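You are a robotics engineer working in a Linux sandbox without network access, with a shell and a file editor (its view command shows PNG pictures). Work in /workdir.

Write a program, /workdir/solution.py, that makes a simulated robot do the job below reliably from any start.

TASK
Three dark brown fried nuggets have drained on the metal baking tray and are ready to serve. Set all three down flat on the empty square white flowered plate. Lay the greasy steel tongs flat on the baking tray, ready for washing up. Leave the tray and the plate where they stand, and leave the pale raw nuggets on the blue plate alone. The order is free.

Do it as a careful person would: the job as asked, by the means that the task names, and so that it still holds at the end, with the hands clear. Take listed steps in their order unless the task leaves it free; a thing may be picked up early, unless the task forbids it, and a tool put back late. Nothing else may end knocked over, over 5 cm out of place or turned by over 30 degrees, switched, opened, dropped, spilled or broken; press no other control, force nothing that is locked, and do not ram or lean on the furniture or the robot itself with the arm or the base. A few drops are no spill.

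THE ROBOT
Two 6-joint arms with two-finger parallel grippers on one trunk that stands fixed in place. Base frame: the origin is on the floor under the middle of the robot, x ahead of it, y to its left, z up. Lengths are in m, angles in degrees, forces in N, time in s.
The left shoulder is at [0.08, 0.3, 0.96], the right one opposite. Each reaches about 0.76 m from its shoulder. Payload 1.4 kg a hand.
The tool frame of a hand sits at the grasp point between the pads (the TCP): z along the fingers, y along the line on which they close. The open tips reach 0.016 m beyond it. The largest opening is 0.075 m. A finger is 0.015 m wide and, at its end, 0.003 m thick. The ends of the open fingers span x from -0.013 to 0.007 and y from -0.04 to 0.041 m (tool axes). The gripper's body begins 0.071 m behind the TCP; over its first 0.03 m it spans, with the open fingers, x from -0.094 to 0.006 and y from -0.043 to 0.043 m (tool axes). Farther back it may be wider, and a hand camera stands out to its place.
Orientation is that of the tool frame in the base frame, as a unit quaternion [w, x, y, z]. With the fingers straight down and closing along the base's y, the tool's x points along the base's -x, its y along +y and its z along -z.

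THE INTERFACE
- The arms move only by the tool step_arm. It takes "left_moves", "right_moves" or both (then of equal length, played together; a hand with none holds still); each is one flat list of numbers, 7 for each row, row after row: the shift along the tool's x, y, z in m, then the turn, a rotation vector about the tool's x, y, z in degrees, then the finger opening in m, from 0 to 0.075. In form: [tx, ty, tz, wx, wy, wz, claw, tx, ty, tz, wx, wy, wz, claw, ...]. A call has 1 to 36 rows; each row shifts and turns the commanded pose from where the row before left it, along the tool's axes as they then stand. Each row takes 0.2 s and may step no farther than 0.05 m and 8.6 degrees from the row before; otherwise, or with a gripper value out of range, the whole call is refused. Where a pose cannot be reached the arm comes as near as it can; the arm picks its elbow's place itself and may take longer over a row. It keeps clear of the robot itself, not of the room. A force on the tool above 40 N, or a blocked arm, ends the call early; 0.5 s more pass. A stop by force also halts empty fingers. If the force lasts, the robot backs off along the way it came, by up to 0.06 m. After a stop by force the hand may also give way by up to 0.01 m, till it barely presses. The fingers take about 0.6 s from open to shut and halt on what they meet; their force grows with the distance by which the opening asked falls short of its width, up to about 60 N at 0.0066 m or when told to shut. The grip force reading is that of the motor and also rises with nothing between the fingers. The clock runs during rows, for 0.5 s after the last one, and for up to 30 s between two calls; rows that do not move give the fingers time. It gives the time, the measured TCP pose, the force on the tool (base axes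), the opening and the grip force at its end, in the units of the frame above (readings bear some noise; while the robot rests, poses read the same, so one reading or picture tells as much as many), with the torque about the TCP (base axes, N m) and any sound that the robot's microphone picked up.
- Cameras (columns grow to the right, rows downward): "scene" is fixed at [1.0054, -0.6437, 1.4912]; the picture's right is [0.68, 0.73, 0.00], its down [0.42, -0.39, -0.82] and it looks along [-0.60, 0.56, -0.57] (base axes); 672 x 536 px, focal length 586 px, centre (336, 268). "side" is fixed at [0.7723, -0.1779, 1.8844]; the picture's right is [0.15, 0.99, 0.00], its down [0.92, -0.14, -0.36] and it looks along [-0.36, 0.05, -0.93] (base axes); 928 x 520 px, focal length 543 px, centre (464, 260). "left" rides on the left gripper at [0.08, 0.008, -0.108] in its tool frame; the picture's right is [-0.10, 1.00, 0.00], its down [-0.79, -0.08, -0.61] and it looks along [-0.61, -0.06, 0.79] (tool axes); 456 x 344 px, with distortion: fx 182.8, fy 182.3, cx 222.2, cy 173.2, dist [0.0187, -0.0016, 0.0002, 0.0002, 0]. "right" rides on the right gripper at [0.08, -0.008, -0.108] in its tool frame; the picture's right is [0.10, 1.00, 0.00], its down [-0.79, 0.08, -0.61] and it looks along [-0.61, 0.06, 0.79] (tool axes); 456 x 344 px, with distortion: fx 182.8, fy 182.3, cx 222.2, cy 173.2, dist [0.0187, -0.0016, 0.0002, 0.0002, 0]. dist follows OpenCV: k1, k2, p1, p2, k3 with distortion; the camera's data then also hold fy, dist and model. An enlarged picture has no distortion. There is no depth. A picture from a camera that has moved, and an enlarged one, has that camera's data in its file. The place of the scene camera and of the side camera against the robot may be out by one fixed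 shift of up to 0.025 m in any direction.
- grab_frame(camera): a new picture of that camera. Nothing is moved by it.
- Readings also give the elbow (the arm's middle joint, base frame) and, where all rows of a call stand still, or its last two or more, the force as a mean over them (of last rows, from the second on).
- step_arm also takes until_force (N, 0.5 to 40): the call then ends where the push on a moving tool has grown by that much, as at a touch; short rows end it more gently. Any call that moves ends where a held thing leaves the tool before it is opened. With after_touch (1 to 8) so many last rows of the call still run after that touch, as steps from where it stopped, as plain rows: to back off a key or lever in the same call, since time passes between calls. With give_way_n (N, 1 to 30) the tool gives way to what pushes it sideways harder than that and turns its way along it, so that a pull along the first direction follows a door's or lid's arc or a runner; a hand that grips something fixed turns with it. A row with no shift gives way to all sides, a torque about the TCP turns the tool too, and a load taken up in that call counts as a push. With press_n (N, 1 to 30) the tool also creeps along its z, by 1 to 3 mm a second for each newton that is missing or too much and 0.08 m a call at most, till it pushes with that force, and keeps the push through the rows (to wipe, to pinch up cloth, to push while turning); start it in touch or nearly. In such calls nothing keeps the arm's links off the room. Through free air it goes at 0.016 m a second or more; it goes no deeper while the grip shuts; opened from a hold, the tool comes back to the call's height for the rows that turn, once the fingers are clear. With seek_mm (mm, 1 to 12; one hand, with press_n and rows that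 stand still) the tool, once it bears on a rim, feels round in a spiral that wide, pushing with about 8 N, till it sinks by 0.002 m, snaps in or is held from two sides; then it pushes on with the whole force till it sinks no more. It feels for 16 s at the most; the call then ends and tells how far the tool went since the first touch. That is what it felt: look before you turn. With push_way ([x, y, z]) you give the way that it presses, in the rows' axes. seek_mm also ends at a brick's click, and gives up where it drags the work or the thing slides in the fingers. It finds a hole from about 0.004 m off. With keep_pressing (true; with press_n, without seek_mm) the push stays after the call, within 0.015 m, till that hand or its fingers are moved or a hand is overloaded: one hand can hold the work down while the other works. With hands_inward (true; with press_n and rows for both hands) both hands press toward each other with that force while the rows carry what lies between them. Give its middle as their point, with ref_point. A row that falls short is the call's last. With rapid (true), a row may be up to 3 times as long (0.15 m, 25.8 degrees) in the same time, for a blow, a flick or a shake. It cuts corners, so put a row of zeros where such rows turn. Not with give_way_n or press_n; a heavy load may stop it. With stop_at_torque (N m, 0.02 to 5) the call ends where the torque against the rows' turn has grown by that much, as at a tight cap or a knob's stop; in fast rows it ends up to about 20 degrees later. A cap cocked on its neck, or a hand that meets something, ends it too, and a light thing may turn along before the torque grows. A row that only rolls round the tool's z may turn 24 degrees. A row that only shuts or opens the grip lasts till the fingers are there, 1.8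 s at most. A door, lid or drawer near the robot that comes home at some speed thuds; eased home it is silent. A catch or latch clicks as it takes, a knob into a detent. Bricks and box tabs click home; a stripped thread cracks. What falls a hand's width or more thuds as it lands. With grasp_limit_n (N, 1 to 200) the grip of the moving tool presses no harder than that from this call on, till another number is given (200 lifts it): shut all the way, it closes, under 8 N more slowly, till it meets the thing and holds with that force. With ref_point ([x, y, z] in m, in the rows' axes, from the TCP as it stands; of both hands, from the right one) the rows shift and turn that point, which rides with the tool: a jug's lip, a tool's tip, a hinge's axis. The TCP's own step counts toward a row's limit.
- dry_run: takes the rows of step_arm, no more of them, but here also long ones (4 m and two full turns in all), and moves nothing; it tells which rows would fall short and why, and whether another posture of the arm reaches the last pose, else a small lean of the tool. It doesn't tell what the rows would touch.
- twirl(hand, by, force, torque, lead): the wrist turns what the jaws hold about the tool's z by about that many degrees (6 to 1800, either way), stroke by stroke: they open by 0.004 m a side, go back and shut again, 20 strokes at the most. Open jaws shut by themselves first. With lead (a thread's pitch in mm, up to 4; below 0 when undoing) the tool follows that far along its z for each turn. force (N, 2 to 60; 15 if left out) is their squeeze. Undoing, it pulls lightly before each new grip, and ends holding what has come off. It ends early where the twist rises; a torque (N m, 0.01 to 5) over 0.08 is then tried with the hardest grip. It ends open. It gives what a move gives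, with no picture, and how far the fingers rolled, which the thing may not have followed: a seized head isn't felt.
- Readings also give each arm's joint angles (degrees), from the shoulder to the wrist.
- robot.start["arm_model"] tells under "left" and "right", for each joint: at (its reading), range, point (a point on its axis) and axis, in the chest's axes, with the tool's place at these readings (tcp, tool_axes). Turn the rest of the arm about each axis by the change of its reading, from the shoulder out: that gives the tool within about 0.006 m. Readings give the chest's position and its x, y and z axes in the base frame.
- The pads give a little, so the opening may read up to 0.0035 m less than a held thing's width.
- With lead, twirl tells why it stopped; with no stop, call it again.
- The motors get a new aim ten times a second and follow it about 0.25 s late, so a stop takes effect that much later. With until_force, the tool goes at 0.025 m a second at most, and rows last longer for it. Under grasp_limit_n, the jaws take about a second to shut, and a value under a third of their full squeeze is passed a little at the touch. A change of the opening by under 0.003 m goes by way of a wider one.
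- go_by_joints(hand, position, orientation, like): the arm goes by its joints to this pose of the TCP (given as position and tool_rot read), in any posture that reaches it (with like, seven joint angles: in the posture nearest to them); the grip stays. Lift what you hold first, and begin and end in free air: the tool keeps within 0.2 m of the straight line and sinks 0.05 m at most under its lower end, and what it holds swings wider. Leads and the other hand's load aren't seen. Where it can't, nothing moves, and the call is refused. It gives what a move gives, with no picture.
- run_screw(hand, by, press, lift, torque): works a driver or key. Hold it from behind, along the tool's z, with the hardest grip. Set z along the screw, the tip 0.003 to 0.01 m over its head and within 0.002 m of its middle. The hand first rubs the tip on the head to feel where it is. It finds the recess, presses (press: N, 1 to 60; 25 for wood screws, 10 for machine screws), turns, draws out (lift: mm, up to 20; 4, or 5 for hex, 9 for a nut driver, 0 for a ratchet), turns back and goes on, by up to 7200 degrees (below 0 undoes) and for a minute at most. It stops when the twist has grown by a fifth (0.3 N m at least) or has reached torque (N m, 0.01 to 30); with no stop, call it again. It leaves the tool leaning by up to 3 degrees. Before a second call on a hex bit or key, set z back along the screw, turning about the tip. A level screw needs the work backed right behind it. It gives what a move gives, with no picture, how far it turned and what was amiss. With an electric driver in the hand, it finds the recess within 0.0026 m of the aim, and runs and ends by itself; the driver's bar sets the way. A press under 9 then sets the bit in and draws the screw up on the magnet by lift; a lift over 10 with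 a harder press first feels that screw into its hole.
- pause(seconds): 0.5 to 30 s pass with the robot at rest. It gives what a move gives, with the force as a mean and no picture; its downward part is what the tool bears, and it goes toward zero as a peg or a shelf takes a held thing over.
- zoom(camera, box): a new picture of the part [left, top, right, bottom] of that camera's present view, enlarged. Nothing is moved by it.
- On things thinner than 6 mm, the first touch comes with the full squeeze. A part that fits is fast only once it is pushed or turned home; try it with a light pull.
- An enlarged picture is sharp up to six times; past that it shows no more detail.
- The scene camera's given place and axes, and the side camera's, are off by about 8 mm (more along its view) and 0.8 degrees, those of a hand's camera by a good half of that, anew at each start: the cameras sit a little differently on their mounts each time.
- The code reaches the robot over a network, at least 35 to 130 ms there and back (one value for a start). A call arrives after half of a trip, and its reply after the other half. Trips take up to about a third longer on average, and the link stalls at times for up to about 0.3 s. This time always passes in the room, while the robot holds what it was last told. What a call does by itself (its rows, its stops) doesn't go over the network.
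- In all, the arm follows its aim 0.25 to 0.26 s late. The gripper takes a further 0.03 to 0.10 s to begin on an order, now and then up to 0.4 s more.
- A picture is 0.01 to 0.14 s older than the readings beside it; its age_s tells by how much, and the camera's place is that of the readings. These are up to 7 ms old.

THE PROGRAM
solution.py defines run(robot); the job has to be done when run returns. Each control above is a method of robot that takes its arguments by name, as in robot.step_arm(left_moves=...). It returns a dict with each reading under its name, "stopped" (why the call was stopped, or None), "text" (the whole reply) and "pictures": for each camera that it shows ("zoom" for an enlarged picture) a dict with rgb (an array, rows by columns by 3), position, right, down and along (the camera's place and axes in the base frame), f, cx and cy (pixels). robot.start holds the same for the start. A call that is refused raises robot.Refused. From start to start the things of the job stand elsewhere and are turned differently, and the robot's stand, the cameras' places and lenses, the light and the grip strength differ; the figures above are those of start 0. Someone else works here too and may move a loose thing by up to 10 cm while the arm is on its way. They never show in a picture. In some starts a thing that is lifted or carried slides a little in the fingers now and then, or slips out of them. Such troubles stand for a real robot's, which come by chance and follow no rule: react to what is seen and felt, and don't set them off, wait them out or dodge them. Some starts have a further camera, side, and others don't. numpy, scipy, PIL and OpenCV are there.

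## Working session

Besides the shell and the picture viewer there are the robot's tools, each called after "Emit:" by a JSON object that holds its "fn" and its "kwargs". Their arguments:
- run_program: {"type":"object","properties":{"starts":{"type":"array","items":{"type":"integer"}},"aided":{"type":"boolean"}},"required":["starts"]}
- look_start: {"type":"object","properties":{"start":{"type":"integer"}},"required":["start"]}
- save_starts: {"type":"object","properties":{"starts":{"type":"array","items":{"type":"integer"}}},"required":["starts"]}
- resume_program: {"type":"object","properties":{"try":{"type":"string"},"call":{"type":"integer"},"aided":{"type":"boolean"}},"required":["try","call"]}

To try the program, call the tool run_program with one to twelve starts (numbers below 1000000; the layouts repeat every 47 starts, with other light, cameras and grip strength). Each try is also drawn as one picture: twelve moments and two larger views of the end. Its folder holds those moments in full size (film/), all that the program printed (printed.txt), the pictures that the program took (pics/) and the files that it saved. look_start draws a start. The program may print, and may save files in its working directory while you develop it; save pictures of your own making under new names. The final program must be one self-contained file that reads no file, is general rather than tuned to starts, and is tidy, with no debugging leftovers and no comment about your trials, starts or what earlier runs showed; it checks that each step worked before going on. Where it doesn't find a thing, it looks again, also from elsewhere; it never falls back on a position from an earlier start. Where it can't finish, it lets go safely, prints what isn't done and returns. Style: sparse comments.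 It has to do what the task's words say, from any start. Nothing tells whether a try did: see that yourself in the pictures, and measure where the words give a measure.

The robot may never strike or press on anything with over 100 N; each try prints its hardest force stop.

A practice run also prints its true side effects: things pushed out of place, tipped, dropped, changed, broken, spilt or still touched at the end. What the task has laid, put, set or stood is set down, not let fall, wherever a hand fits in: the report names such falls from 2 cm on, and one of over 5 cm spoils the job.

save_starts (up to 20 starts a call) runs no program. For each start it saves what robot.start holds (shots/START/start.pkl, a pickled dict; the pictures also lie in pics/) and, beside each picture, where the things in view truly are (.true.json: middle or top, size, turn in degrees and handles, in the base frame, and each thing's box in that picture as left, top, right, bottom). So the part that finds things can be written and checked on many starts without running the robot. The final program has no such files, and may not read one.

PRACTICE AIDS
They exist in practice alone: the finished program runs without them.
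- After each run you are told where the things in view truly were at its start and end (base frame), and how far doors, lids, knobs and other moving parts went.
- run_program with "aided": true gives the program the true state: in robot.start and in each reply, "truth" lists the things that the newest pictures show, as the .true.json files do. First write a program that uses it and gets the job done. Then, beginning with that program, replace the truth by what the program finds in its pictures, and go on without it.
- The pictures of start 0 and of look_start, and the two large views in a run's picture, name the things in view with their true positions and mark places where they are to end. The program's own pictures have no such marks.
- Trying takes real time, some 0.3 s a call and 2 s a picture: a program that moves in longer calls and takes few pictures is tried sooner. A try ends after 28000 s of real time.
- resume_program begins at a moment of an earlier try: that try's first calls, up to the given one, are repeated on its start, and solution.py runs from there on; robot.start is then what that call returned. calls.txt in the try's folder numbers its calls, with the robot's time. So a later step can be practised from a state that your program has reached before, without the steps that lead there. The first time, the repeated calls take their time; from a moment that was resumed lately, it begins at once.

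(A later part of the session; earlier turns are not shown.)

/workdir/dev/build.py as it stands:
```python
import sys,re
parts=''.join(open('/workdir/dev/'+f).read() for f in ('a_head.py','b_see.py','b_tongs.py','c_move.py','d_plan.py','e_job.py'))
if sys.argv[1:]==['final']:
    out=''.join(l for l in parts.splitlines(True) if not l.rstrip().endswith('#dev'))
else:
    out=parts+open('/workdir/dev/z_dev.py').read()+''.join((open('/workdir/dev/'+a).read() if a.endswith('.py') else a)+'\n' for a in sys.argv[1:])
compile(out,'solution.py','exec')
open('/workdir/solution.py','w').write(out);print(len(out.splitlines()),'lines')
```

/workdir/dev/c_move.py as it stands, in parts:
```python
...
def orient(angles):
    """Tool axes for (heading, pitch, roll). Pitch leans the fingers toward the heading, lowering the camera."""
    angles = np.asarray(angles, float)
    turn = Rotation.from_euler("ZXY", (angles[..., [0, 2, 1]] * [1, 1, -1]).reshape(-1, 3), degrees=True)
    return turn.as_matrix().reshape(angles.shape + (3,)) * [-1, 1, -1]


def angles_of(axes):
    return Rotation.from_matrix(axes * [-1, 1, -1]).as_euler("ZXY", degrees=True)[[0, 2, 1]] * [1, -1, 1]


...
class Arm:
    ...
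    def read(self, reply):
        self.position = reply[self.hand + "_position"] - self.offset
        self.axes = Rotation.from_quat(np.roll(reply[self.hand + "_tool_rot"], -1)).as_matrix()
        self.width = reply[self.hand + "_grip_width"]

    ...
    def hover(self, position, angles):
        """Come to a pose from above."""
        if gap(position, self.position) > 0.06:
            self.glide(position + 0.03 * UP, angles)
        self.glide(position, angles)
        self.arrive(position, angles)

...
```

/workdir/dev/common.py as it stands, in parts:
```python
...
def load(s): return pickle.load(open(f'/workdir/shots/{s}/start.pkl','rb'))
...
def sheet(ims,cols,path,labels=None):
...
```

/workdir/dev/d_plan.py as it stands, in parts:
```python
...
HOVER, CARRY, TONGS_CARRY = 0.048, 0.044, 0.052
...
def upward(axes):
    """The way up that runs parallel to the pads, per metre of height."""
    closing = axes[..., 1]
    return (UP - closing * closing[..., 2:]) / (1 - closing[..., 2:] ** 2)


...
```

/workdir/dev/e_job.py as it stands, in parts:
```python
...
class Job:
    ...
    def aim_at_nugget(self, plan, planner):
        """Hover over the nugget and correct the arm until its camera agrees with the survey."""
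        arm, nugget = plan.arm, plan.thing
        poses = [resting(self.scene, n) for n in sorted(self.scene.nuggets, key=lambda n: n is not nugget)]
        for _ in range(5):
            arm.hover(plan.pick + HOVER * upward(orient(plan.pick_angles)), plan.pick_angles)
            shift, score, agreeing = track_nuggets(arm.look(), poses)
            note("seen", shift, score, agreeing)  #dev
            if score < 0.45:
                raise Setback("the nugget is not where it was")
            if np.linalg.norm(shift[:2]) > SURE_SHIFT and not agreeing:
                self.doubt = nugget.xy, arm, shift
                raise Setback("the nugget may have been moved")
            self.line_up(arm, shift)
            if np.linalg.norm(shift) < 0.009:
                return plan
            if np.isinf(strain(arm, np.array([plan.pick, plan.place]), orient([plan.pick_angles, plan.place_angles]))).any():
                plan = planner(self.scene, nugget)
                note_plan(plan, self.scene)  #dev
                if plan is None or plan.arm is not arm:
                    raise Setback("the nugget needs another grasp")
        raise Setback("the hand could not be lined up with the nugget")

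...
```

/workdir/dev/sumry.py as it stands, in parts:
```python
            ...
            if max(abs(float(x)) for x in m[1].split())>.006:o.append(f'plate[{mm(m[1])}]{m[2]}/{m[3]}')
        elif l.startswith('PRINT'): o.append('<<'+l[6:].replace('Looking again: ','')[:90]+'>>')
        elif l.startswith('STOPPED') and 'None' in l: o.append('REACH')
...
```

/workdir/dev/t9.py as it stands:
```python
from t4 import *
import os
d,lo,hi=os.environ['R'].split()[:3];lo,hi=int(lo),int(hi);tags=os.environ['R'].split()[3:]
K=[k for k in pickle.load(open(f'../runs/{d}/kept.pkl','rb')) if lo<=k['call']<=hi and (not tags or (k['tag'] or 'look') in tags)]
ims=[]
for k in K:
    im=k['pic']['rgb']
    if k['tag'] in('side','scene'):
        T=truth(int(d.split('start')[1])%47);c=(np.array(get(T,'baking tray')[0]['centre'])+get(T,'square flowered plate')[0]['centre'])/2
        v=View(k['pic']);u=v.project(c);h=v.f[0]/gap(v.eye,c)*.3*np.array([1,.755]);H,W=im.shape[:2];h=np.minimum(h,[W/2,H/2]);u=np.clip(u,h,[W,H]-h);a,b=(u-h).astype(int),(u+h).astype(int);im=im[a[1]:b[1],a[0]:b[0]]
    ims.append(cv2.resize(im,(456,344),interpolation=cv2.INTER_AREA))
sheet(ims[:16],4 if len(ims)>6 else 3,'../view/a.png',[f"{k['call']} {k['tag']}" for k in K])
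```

View /workdir/view/a.png

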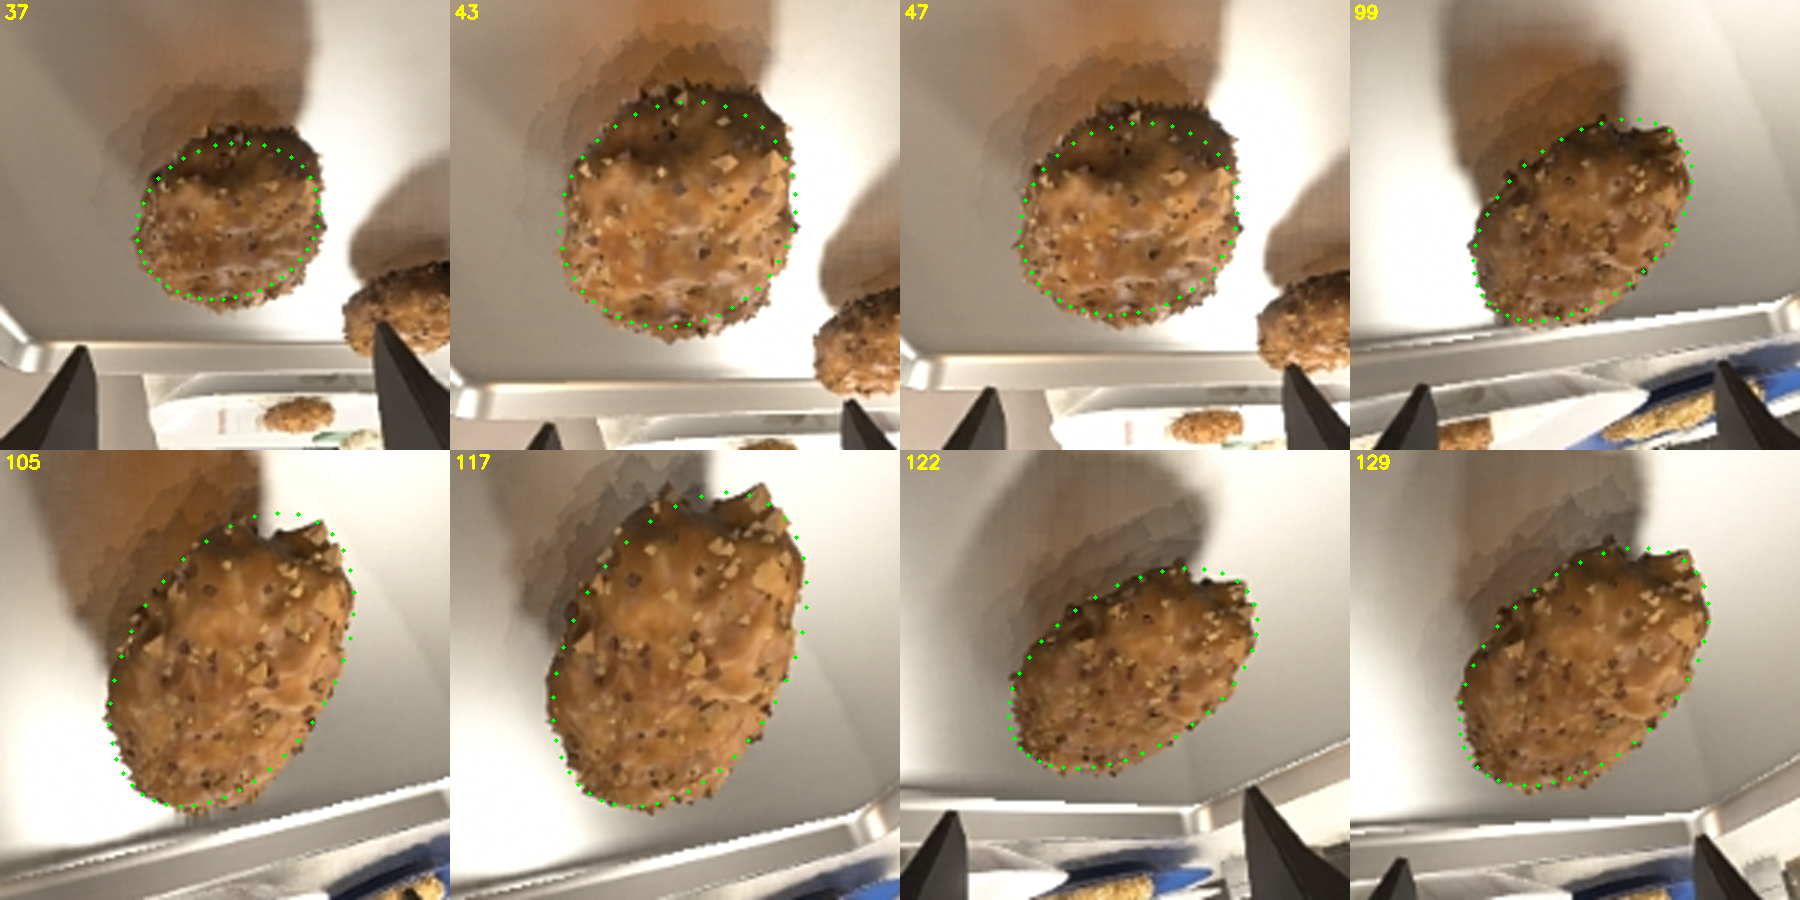

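```bash
cd /workdir/dev; python3 - <<'E'
s=open('e_job.py').read()
s=s.replace('''            arm.hover(plan.pick + HOVER * upward(orient(plan.pick_angles)), plan.pick_angles)
''','''            arm.hover(plan.pick + (HOVER + 0.01 * (not arm.lined_up)) * upward(orient(plan.pick_angles)), plan.pick_angles)
''')
open('e_job.py','w').write(s)
s=open('sumry.py').read()
s=s.replace("        elif l.startswith('PRINT')","""        elif m:=re.match(r'still \\[(.*?)\\] (\\S+) (\\S+)',l):
            if max(abs(float(x)) for x in m[1].split())>.005 or float(m[2])<.75*float(m[3]):o.append(f'still[{mm(m[1])}]{float(m[2]):.2f}/{float(m[3]):.2f}')
        elif m:=re.match(r'anew \\[(.*?)\\] (\\S+)',l):
            if max(abs(float(x)) for x in m[1].split())>.005:o.append(f'anew[{mm(m[1])}]{float(m[2]):.2f}')
        elif m:=re.match(r'spy (up|over|way|laid) .* z \\[(.*?),',l): o.append('%s%.0f'%(m[1][0].upper(),float(m[2])*1000-900))
        elif l.startswith('PRINT')""")
open('sumry.py','w').write(s)
E
python3 build.py SPY=True
```

```text
1357 lines
```

Emit:
{"fn": "run_program", "kwargs": {"starts": [61,86,38,19], "aided": true}}

```text
start 61: the program ran to its end; ended at 326 s after 192 calls; force stops 0; side effects: none; picture: runs/014_start61/film.png
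truly, at the start (base frame, m): fried chicken nugget middle [0.49, 0.07, 0.934], turned -90.0 degrees; nugget plate top [0.575, -0.179, 0.919], turned 97.0 degrees; fried chicken nugget middle [0.51, 0.17, 0.933], turned -90.0 degrees; fried chicken nugget middle [0.59, 0.1, 0.933], turned -90.0 degrees; tongs middle [0.645, 0.353, 0.928], turned 4.0 degrees; baking sheet top [0.6, 0.12, 0.918], turned 0.0 degrees; square flowered plate middle [0.575, -0.179, 0.929], turned 97.0 degrees; baking tray middle [0.6, 0.12, 0.923], turned 0.0 degrees; left cupboard door middle [0.522, 0.395, 0.513], turned to 0.0 degrees (shut 0.0, open 108.0)
truly, at the end (base frame, m): fried chicken nugget middle [0.612, -0.141, 0.935], turned -123.0 degrees; nugget plate top [0.575, -0.179, 0.919], turned 97.0 degrees; fried chicken nugget middle [0.59, -0.226, 0.934], turned 29.0 degrees; fried chicken nugget middle [0.527, -0.166, 0.934], turned -126.0 degrees; tongs middle [0.598, 0.156, 0.932], turned -26.0 degrees; baking sheet top [0.6, 0.12, 0.918], turned 0.0 degrees; tea towel middle [0.599, 0.66, 0.917]
truly, parts that move: left cupboard door turns from 0 (shut) to 108 (open) degrees: 0 at the start, 0 to 0 on the way, 0 at the end; right cupboard door turns from 0 (shut) to 108 (open) degrees: 0 at the start, 0 to 0 on the way, 0 at the end; kitchen scale tare button slides from 0 (shut) to 2 (open) mm: -0 at the start, -0 to -0 on the way, -0 at the end
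True True

start 86: the program ran to its end; ended at 587 s after 309 calls; force stops 0; side effects: none; picture: runs/014_start86/film.png
truly, at the start (base frame, m): fried chicken nugget middle [0.54, 0.02, 0.934], turned -90.0 degrees; nugget plate top [0.655, -0.21, 0.919], turned -90.0 degrees; fried chicken nugget middle [0.56, 0.12, 0.933], turned -90.0 degrees; fried chicken nugget middle [0.64, 0.05, 0.933], turned -90.0 degrees; tongs middle [0.677, 0.306, 0.928], turned 18.0 degrees; baking sheet top [0.65, 0.07, 0.918], turned 0.0 degrees; square flowered plate middle [0.655, -0.21, 0.929], turned -90.0 degrees; baking tray middle [0.65, 0.07, 0.923], turned 0.0 degrees; tea towel middle [0.649, 0.61, 0.917]; left cupboard door middle [0.572, 0.345, 0.513], turned to 0.0 degrees (shut 0.0, open 108.0)
truly, at the end (base frame, m): fried chicken nugget middle [0.666, -0.252, 0.935], turned -147.0 degrees; nugget plate top [0.655, -0.21, 0.919], turned -90.0 degrees; fried chicken nugget middle [0.647, -0.169, 0.934], turned 0.0 degrees; fried chicken nugget middle [0.684, 0.061, 0.933], turned -37.0 degrees; tongs middle [0.659, 0.142, 0.932], turned -5.0 degrees; baking sheet top [0.65, 0.07, 0.918], turned 0.0 degrees; tea towel middle [0.649, 0.61, 0.917]
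truly, parts that move: left cupboard door turns from 0 (shut) to 108 (open) degrees: 0 at the start, 0 to 0 on the way, 0 at the end; right cupboard door turns from 0 (shut) to 108 (open) degrees: 0 at the start, 0 to 0 on the way, 0 at the end; kitchen scale tare button slides from 0 (shut) to 2 (open) mm: -0 at the start, -0 to -0 on the way, -0 at the end
Looking again: the left hand was stopped: stopped in row 1 (left hand): the held thing left the tool; the commanded pose is now the measured one
Looking again: the left hand was stopped: stopped in row 3 (left hand): the held thing left the tool; the commanded pose is now the measured one
Looking again: the fingers did not get hold of the nugget
Looking again: the left hand was stopped: stopped in row 4 (left hand): the held thing left the tool; the commanded pose is now the measured one
Looking again: the fingers did not get hold of the nugget
Looking again: the fingers did not get hold of the nugget
Looking again: the fingers did not get hold of the nugget
Looking again: the fingers did not get hold of the nugget
Looking again: the fingers did not get hold of the nugget
Looking again: the fingers did not get hold of the nugget
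Looking again: no grasp reaches the nuggets that are left
False True

start 38: the program ran to its end; ended at 536 s after 320 calls; force stops 0; side effects: fried chicken nugget was let fall 5 cm into its place; picture: runs/014_start38/film.png
truly, at the start (base frame, m): fried chicken nugget middle [0.54, -0.18, 0.934], turned -90.0 degrees; nugget plate top [0.655, -0.41, 0.919], turned -90.0 degrees; fried chicken nugget middle [0.56, -0.08, 0.933], turned -90.0 degrees; fried chicken nugget middle [0.64, -0.15, 0.933], turned -90.0 degrees; tongs middle [0.766, 0.139, 0.928], turned 24.0 degrees; baking sheet top [0.65, -0.13, 0.918], turned 0.0 degrees; tea towel middle [0.649, 0.41, 0.917]; square flowered plate middle [0.655, -0.41, 0.929], turned -90.0 degrees; baking tray middle [0.65, -0.13, 0.923], turned 0.0 degrees; kitchen scale tare button middle [0.819, 0.275, 0.933], slid to -0.0 (shut 0.0, open 0.002); left cupboard door middle [0.572, 0.145, 0.513], turned to 0.0 degrees (shut 0.0, open 108.0)
truly, at the end (base frame, m): fried chicken nugget middle [0.66, -0.343, 0.935], turned -157.0 degrees; nugget plate top [0.655, -0.408, 0.919], turned -90.0 degrees; fried chicken nugget middle [0.613, -0.332, 0.938], turned -119.0 degrees; fried chicken nugget middle [0.64, -0.15, 0.933], turned -90.0 degrees; tongs middle [0.659, -0.083, 0.932], turned -4.0 degrees; baking sheet top [0.65, -0.13, 0.918], turned 0.0 degrees; tea towel middle [0.649, 0.41, 0.917]; square flowered plate middle [0.655, -0.408, 0.929], turned -90.0 degrees
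truly, parts that move: kitchen scale tare button slides from 0 (shut) to 2 (open) mm: -0 at the start, -0 to -0 on the way, -0 at the end; left cupboard door turns from 0 (shut) to 108 (open) degrees: 0 at the start, 0 to 0 on the way, 0 at the end; right cupboard door turns from 0 (shut) to 108 (open) degrees: 0 at the start, 0 to 0 on the way, 0 at the end
Looking again: the right hand was stopped: stopped in row 5 (right hand): the held thing left the tool; the commanded pose is now the measured one
Looking again: the nugget may have been moved
Looking again: the hand could not be lined up with the nugget
Looking again: the hand could not be lined up with the nugget
Looking again: the hand could not be lined up with the nugget
Looking again: the hand could not be lined up with the nugget
Looking again: the hand could not be lined up with the nugget
Looking again: the hand could not be lined up with the nugget
Looking again: the hand could not be lined up with the nugget
Looking again: the hand could not be lined up with the nugget
Looking again: the hand could not be lined up with the nugget
Looking again: the hand could not be lined up with the nugget
Looking again: the hand could not be lined up with the nugget
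Looking again: the tongs are not where they were
Looking again: the tongs need another grasp
False True

start 19: the program ran to its end; ended at 333 s after 192 calls; force stops 0; side effects: none; picture: runs/014_start19/film.png
truly, at the start (base frame, m): fried chicken nugget middle [0.49, 0.07, 0.934], turned -90.0 degrees; nugget plate top [0.605, -0.16, 0.919], turned -90.0 degrees; fried chicken nugget middle [0.51, 0.17, 0.933], turned -90.0 degrees; fried chicken nugget middle [0.59, 0.1, 0.933], turned -90.0 degrees; tongs middle [0.701, 0.378, 0.928], turned -156.0 degrees; baking sheet top [0.6, 0.12, 0.918], turned 0.0 degrees; square flowered plate middle [0.605, -0.16, 0.929], turned -90.0 degrees; baking tray middle [0.6, 0.12, 0.923], turned 0.0 degrees; left cupboard door middle [0.522, 0.395, 0.513], turned to 0.0 degrees (shut 0.0, open 108.0)
truly, at the end (base frame, m): fried chicken nugget middle [0.635, -0.195, 0.935], turned -124.0 degrees; nugget plate top [0.606, -0.161, 0.919], turned -90.0 degrees; fried chicken nugget middle [0.601, -0.113, 0.934], turned 19.0 degrees; fried chicken nugget middle [0.56, -0.178, 0.934], turned -139.0 degrees; tongs middle [0.607, 0.103, 0.932], turned 156.0 degrees; baking sheet top [0.6, 0.12, 0.918], turned 0.0 degrees; tea towel middle [0.599, 0.66, 0.917]
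truly, parts that move: left cupboard door turns from 0 (shut) to 108 (open) degrees: 0 at the start, 0 to 0 on the way, 0 at the end; right cupboard door turns from 0 (shut) to 108 (open) degrees: 0 at the start, 0 to 0 on the way, 0 at the end; kitchen scale tare button slides from 0 (shut) to 2 (open) mm: -0 at the start, -0 to -0 on the way, -0 at the end
True True
```

```bash
cd /workdir/dev; R="014_*" python3 sumry.py | cut -c1-330
```

```text
014_start19 
   @7 Pr2.5(84,40,-8) s[1,16,6]0.81 Pr3.0(84,44,-8) s[-0,-2,1]0.79 d[-3,-12,-13] w46 U62 w46 O65 L20 
   @36 Pl2.3(-79,28,0) s[-6,-28,-6]0.90 s[0,4,3]0.93 d[2,5,-3] w47 U63 w47 O63 L17 
   @61 Pr1.6(22,40,0) s[-2,-7,0]0.86 d[1,-10,-13] w48 U62 still[-0,0]0.52/0.72 anew[-5,-272]0.20 w48 O66 L18 
   @85 Pl2.9(-67,44,4) s[3,1,1]0.86 d[2,-1,-6] w46 U63 w46 O58 L18 
   @112 Pr1.2(64,40,0) s[4,8,-5]0.93 s[-0,-1,1]0.94 d[-5,-13,-12] w45 U61 w45 O65 L19 
   @146 
   Tside 0.51/0.61 m-216 Pl1.6(24,43,0) i[-12,-3]0/0.54 Pl1.9(24,46,0) h[-3,-2]1/0.60 d[40,5,-3] w10 w10 U61 W46 W61 W63 W64 W64 still[1,-0]0.42/0.61 W66 w10 L14 
   Tside 0.66/0.62 m22 <<True True>> END cpu 72.672
014_start38 
   @7 Pr2.9(82,44,-8) s[-5,-2,3]0.83 d[-8,-3,-9] w46 U63 w46 O61 L18 
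   @34 Pr2.4(76,44,-4) s[-3,-6,3]0.94 d[-5,6,-15] w51 U65 <<the right hand was stopped: stopped in row 5 (right hand): the held thing left the tool; t>> 
   @67 Pr4.3(4,48,8) s[-56,-6,20]0.85 <<the nugget may have been moved>> 
   @74 Pr4.0(4,44,8) s[-18,0,10]0.89 s[-13,0,9]0.89 s[-13,-1,9]0.90 s[-13,-0,9]0.90 s[-14,-1,9]0.90 <<the hand could not be lined up with the nugget>> 
   @92 Pr3.9(5,44,8) s[-13,1,9]0.89 s[-13,-0,9]0.89 s[-13,0,9]0.89 s[-13,-0,9]0.89 s[-14,-0,10]0.89 <<the hand could not be lined up with the nugget>> 
   @107 Pr4.0(5,44,8) s[-13,0,11]0.88 s[-13,-0,9]0.89 s[-13,-0,9]0.89 s[-13,-0,9]0.89 s[-13,-0,9]0.89 <<the hand could not be lined up with the nugget>> 
   @122 Pr3.9(5,44,8) s[-13,1,9]0.90 s[-13,0,9]0.89 s[-13,-1,9]0.90 s[-13,0,9]0.90 s[-13,0,9]0.90 <<the hand could not be lined up with the nugget>> 
   @138 Pr3.9(5,44,8) s[-13,0,10]0.89 s[-13,-0,9]0.89 s[-13,-0,9]0.89 s[-14,0,9]0.89 s[-14,-0,9]0.89 <<the hand could not be lined up with the nugget>> 
   @153 Pr4.0(4,44,8) s[-13,0,9]0.89 s[-13,0,9]0.90 s[-13,0,9]0.90 s[-13,-0,9]0.90 s[-13,0,8]0.90 <<the hand could not be lined up with the nugget>> 
   @168 Pr3.9(5,44,8) s[-13,0,10]0.89 s[-14,-0,9]0.90 s[-14,-0,9]0.90 s[-14,-0,9]0.90 s[-13,-0,8]0.89 <<the hand could not be lined up with the nugget>> 
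   @183 Pr4.0(4,44,8) s[-13,0,9]0.89 s[-13,0,9]0.90 s[-12,-0,9]0.90 s[-13,-0,9]0.89 s[-12,-0,10]0.89 <<the hand could not be lined up with the nugget>> 
   @204 Pr3.9(5,44,8) s[-14,0,10]0.89 s[-14,-0,10]0.89 s[-14,0,10]0.89 s[-14,0,10]0.89 s[-13,0,10]0.89 <<the hand could not be lined up with the nugget>> 
   @219 Pr3.9(5,44,8) s[-13,1,9]0.89 s[-14,-0,9]0.89 s[-14,-1,9]0.89 s[-13,-0,9]0.89 s[-13,-0,9]0.89 <<the hand could not be lined up with the nugget>> 
   @234 Pr3.9(4,44,8) s[-13,0,10]0.89 s[-13,-0,9]0.89 s[-14,-0,10]0.89 s[-14,0,10]0.89 s[-13,1,9]0.89 <<the hand could not be lined up with the nugget>> 
   Tside 0.53/0.69 m-228 Pl7.8(23,46,-8) i[51,-26]-2/0.47 Pl17.2(13,49,-8) i[20,0]1/0.29 <<the tongs are not where they were>> 
   Tside 0.53/0.69 m-228 Pl10.7(23,46,-8) i[30,-17]-3/0.48 Pl17.1(13,49,-8) i[20,1]1/0.42 <<the tongs need another grasp>> 
   Tside 0.54/0.69 m-228 Pl15.7(19,49,-8) i[13,-6]-3/0.49 Pl17.3(13,49,-8) h[4,3]1/0.47 d[121,61,-10] w15 w15 U61 W52 W62 W62 W61 w15 L18 
   Tside 0.70/0.70 m15 <<False True>> END cpu 181.819
014_start61 
   @7 Pr2.3(83,40,-8) s[5,-7,2]0.84 d[-2,-1,-12] w46 U60 w46 O68 L19 
   @36 Pl2.0(-79,28,0) s[3,-18,-8]0.91 s[-2,1,3]0.90 d[-6,9,-6] w46 U58 w46 O53 L15 
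   @67 Pr1.0(15,36,0) s[6,-5,-4]0.82 d[-6,0,-5] w47 U63 w47 O67 L20 
   @92 Pl3.1(-69,44,4) s[4,-5,5]0.82 d[-6,11,-9] w45 U57 w45 O62 L17 
   @117 Pr1.3(61,40,0) s[-4,7,0]0.95 d[-3,-3,-4] w49 U63 w45 O60 L18 
   @145 
   Tside 0.59/0.58 m-143 Pl1.0(4,37,0) i[10,20]1/0.64 Pl1.2(5,37,0) h[11,-0]-1/0.57 d[24,9,-11] w12 w12 U58 W49 W59 W55 W57 W58 w12 L18 
   Tside 0.68/0.66 m16 <<True True>> END cpu 66.755
014_start86 
   @7 Pr3.1(74,44,-4) s[13,-14,-1]0.80 Pr3.0(74,48,0) s[-1,0,-1]0.75 d[-5,6,-1] w48 U62 still[-1,-2]0.56/0.79 w48 O64 L20 
   @36 Pl3.8(-81,44,4) s[6,-15,5]0.77 Pl4.2(-81,48,4) s[-1,-1,-0]0.71 d[-13,13,-11] w46 U61 w46 O56 L16 
   @67 Pr1.6(-0,44,0) s[1,-6,-1]0.81 d[-1,4,-2] w48 U62 w48 O70 L21 
   @91 Pl8.9(-45,48,16) s[-9,9,16]0.88 s[4,0,3]0.87 d[2,5,-37] <<the left hand was stopped: stopped in row 1 (left hand): the held thing left the tool; the>> 
   @114 Pl9.1(-57,48,20) s[4,-3,-0]0.92 d[0,9,-36] <<the left hand was stopped: stopped in row 3 (left hand): the held thing left the tool; the>> 
   @130 Pl13.2(-53,48,24) s[0,-1,-3]0.93 d[2,11,-41] w0 <<the fingers did not get hold of the nugget>> 
   @149 Pl19.3(-46,48,28) s[-4,-0,1]0.91 d[8,13,-37] w42 <<the left hand was stopped: stopped in row 4 (left hand): the held thing left the tool; the>> 
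   @167 Pl19.3(-45,48,28) s[0,2,5]0.90 d[7,13,-45] w0 <<the fingers did not get hold of the nugget>> 
   @184 Pl20.2(-44,48,28) s[1,1,0]0.88 d[7,14,-45] w0 <<the fingers did not get hold of the nugget>> 
   @199 Pl20.7(19,48,-28) s[-1,4,-3]0.95 d[4,-1,-39] w0 <<the fingers did not get hold of the nugget>> 
   @215 Pl20.7(14,48,-28) s[-1,0,-2]0.95 d[2,-2,-37] w0 <<the fingers did not get hold of the nugget>> 
   @231 Pl20.7(12,48,-28) s[0,-2,4]0.94 d[5,-4,-45] w0 <<the fingers did not get hold of the nugget>> 
   @247 Pl29.7(-54,48,32) s[-2,-5,2]0.86 d[12,13,-48] w0 <<the fingers did not get hold of the nugget>> 
   @264 <<no grasp reaches the nuggets that are left>> 
   Tside 0.61/0.64 m-181 Pl2.9(18,40,0) i[12,5]-1/0.64 Pl3.2(17,40,0) h[9,-5]-1/0.58 d[46,36,-27] w12 w12 U60 W55 W58 W65 W66 w12 L14 
   Tside 0.68/0.63 m14 <<False True>> END cpu 113.112
```

```bash
cd /workdir/dev; R="014_start38 34 92" python3 t9.py; sed -n '/^\[34 /,/^\[67 /p' ../runs/014_start38/log.txt | sed 's/  */ /g' | cut -c1-260
```

```text
[34 57s] view [] side Thing(xy=array([ 0.665, -0.12 ]), yaw=0.03524628805985462, score=0.6451395750045776, lift=0.0)
[34 57s] SCENE tray [ 0.665 -0.12 ] 0.035 0.645 plate [ 0.67 -0.397] -0.014 0.697 offset [array([-0.005, -0.002, 0. ]), array([-0.005, -0.002, 0.003])]
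[34 57s] nuggets on plate frame [(array([-0.015, 0.258]), -83, 0.92), (array([0.001, 0.066]), 28, 0.92), (array([-0.094, 0.325]), -88, 0.9)]
[34 57s] true [(array([0. , 0.066]), 0.935, -162.0, 0), (array([-0.095, 0.328]), 0.933, -90.0, 0), (array([-0.015, 0.258]), 0.933, -90.0, 0)]
[34 57s] PLAN right 2.37 pick [ 0.574 -0.078 0.939] [75.737 44. -4. ] skew -16 place [ 0.642 -0.442 0.94 ] [10. 44. -4.] grip at 0.006
[39 72s] settled 3 [ 0.432 -0.598 1.035] [-0.082 -0.043 -0.341] aim [-1.203 2.005 10.606]
[40 72s] seen [-0.003 -0.006 0.003] 0.943 1
[44 77s] settled 3 [-2.493 -0.916 -0.86 ] [-0.144 -0.203 0.111] aim [ 2.551 -1.241 -2.139]
[47 80s] settled 1 [ 0.605 0.001 -2.56 ] [-0.107 0.063 0.038] aim [ 0.569 -2.254 7.98 ]
[48 80s] spy down true - read TCP [ -5.3 6.1 -15.1] yaw -90.0 tilt 0 z [0.918, 0.948]
[49 84s] width 0.051
[50 85s] settled 0 [ 1.105 0.501 -2.7 ] [0.046 0.085 0.42 ] aim [0. 0. 0.]
[51 85s] spy up true - read TCP [ -4.8 6.6 -14.3] yaw -90.0 tilt 0 z [0.965, 0.995]
[54 90s] STOPPED stopped in row 5 (right hand): the held thing left the tool; the commanded pose is now the measured one []
[57 94s] settled 1 [ 0.2 -0.4 -2.7] [-0.126 -0.027 0.056] aim [ 0.7 -0.2 5.8]
[60 99s] settled 0 [ 1.205 -2.399 0.3 ] [0.103 0.044 0.126] aim [-1.395 3.101 -4.4 ]
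[63 103s] settled 1 [ 0.305 -0.299 -1. ] [-0.262 -0.141 0.257] aim [ 0.02 -0.694 9.6 ]
[65 107s] PRINT Looking again: the right hand was stopped: stopped in row 5 (right hand): the held thing left the tool; the commanded pose is now the measured one
[67 113s] view [] side Thing(xy=array([ 0.666, -0.12 ]), yaw=0.10578337461759818, score=0.6437713503837585, lift=0.0)
```

View /workdir/view/a.png

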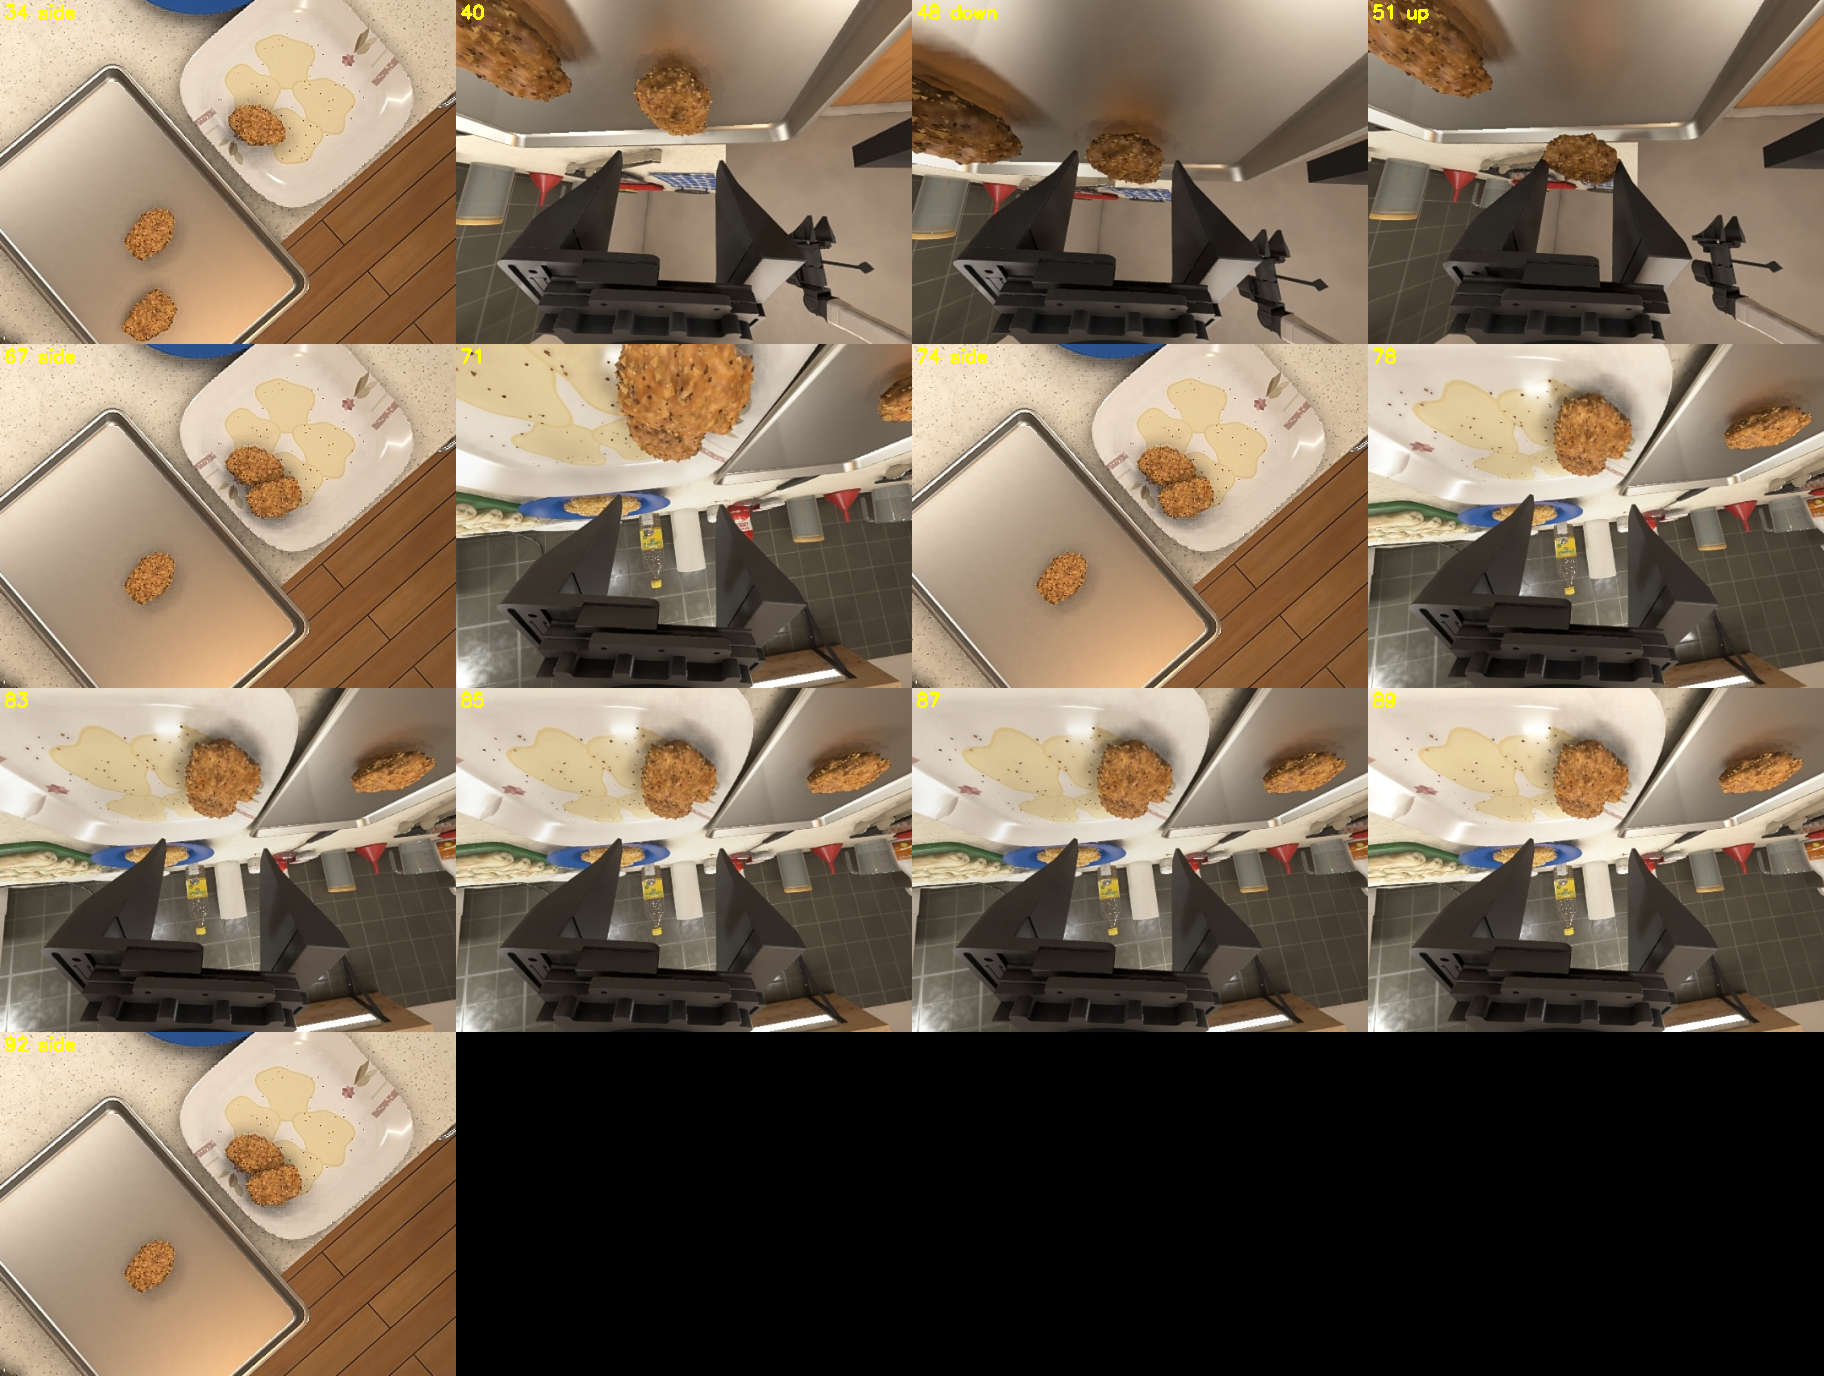

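```bash
cd /workdir/dev; cat > t14.py <<'E'
from t4 import *
import os
ims=[];L=[]
for d in sorted(sum([glob.glob(f'../runs/{g}') for g in os.environ['R'].split()],[])):
  for k in pickle.load(open(f'{d}/kept.pkl','rb')):
    if k['tag']==os.environ.get('T','up') and k['width']>.025:
        ims.append(cv2.resize(k['pic']['rgb'][100:230,140:310],None,fx=1.7,fy=1.7,interpolation=cv2.INTER_CUBIC));L.append(d.split('start')[1]+' %d p%.0f'%(k['call'],angles_of(k['axes'])[1]))
sheet(ims[:30],6,'../view/a.png',L)
E
R="014_* 013_start54 013_start71 013_start85" python3 t14.py
```

```text
(no output)
```

View /workdir/view/a.png

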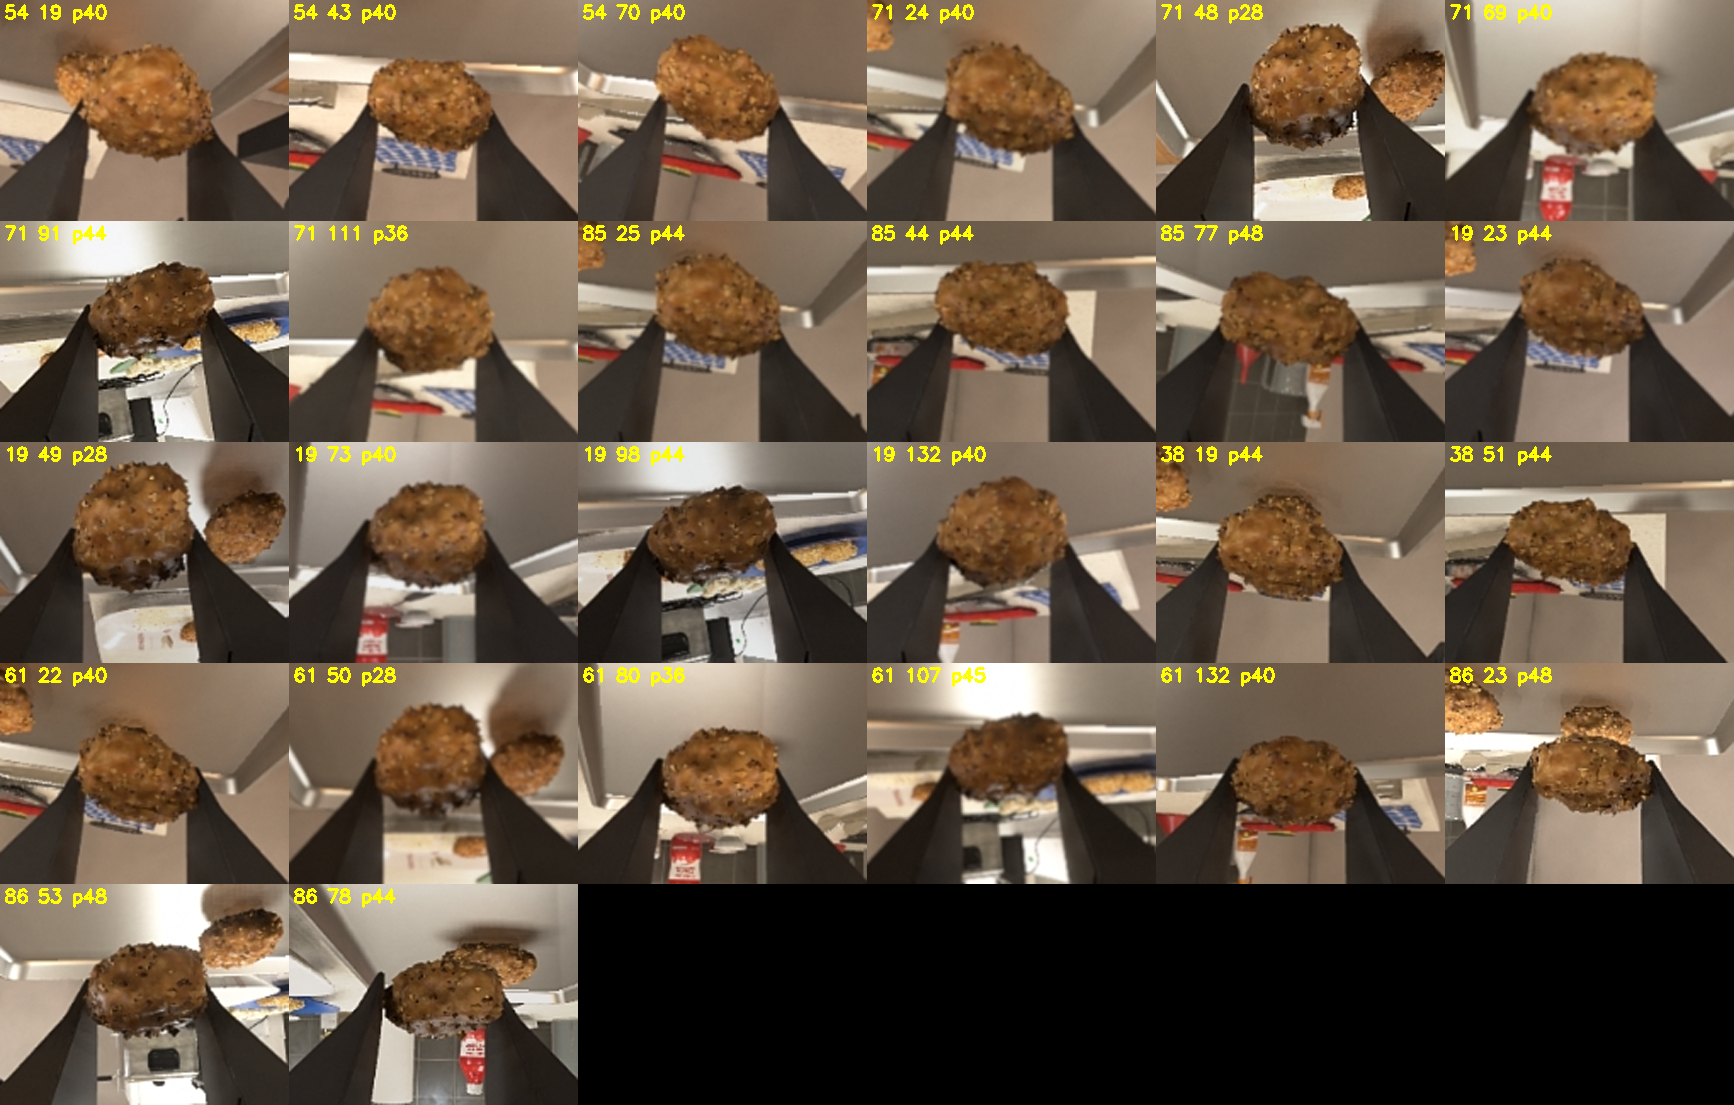

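```bash
cd /workdir/dev; R="014_start38 250 320 inspect hover down up laid side_zoom" python3 t9.py; sed -n '/TONGS/,$p' ../runs/014_start38/log.txt | grep "PLAN\|inspect\|hover\|TONGS\|true" | sed 's/  */ /g' | cut -c1-200
```

```text
[251 397s] TONGS side rough 0.53 [0.119 0.26 ] 23.436 0.69 margin [-0.093 -0.228 0.152 0.309]
[251 397s] PLAN left 7.754 pick [0.681 0.095 0.934] [23.436 46. -8. ] skew 0 place [ 0.553 -0.071 0.938] [ 0.08 46. -8. ] grip at -0.112
[256 414s] inspect [ 0.051 -0.026] -2.297 0.47 [0.005 0.049 0.601]
[256 414s] PLAN left 17.233 pick [0.693 0.088 0.933] [13.139 49. -8. ] skew -8 place [ 0.532 -0.065 0.937] [-2.217 49. -8. ] grip at -0.135
[260 420s] inspect [0.02 0. ] 0.753 0.293 [-0.001 -1.423 0.494]
[264 428s] TONGS side rough 0.53 [0.119 0.26 ] 23.433 0.694 margin [-0.093 -0.228 0.152 0.309]
[264 428s] PLAN left 10.658 pick [0.66 0.086 0.934] [23.433 46. -8. ] skew 0 place [ 0.53 -0.07 0.938] [ 0.011 46. -8. ] grip at -0.135
[267 445s] inspect [ 0.03 -0.017] -2.769 0.481 [ 0.005 0.007 -0.671]
[267 445s] PLAN left 17.125 pick [0.67 0.091 0.933] [12.665 49. -8. ] skew -8 place [ 0.533 -0.064 0.937] [-2.758 49. -8. ] grip at -0.135
[273 454s] inspect [0.02 0.001] 1.167 0.425 [-0. -1.577 0.208]
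[273 454s] PLAN none
[277 463s] TONGS side rough 0.54 [0.119 0.26 ] 23.448 0.694 margin [-0.093 -0.228 0.152 0.309]
[277 463s] PLAN left 15.684 pick [0.66 0.086 0.933] [19.448 49. -8. ] skew -4 place [ 0.53 -0.07 0.937] [ 0.029 49. -8. ] grip at -0.135
[282 481s] inspect [ 0.013 -0.006] -2.843 0.491 [ 0.005 0.726 -0.241]
[282 481s] PLAN left 17.27 pick [0.657 0.092 0.933] [12.605 49. -8. ] skew -8 place [ 0.533 -0.064 0.937] [-2.814 49. -8. ] grip at -0.135
[284 486s] hover [0.004 0.003] 0.594 0.468 0.002 [ 0.003 -1.197 0.06 ]
[289 492s] spy down true - read TCP [120.9 60.8 -10. ] yaw 24.0 tilt 1 z [0.91, 0.945]
[296 501s] spy up true - read TCP [132.6 32.2 -3.1] yaw 9.0 tilt 9 z [0.961, 1.019]
[298 502s] spy way true - read TCP [133.6 22.8 -15.5] yaw 5.0 tilt 8 z [0.952, 0.991]
[301 504s] spy way true - read TCP [135.8 14.5 -13.6] yaw 1.0 tilt 8 z [0.962, 0.997]
[304 507s] spy way true - read TCP [136.5 5.9 -14.3] yaw -2.0 tilt 8 z [0.962, 0.998]
[307 509s] spy way true - read TCP [136.1 -4.4 -14.8] yaw -7.0 tilt 8 z [0.961, 0.996]
[314 516s] spy laid true - read TCP [116.2 -68.1 -12.3] yaw -90.0 tilt 0 z [0.918, 0.948]
[320 527s] TONGS side rough 0.70 [0.007 0.038] -4.156 0.697 margin [0.015 0.06 0.031 0.117]
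```

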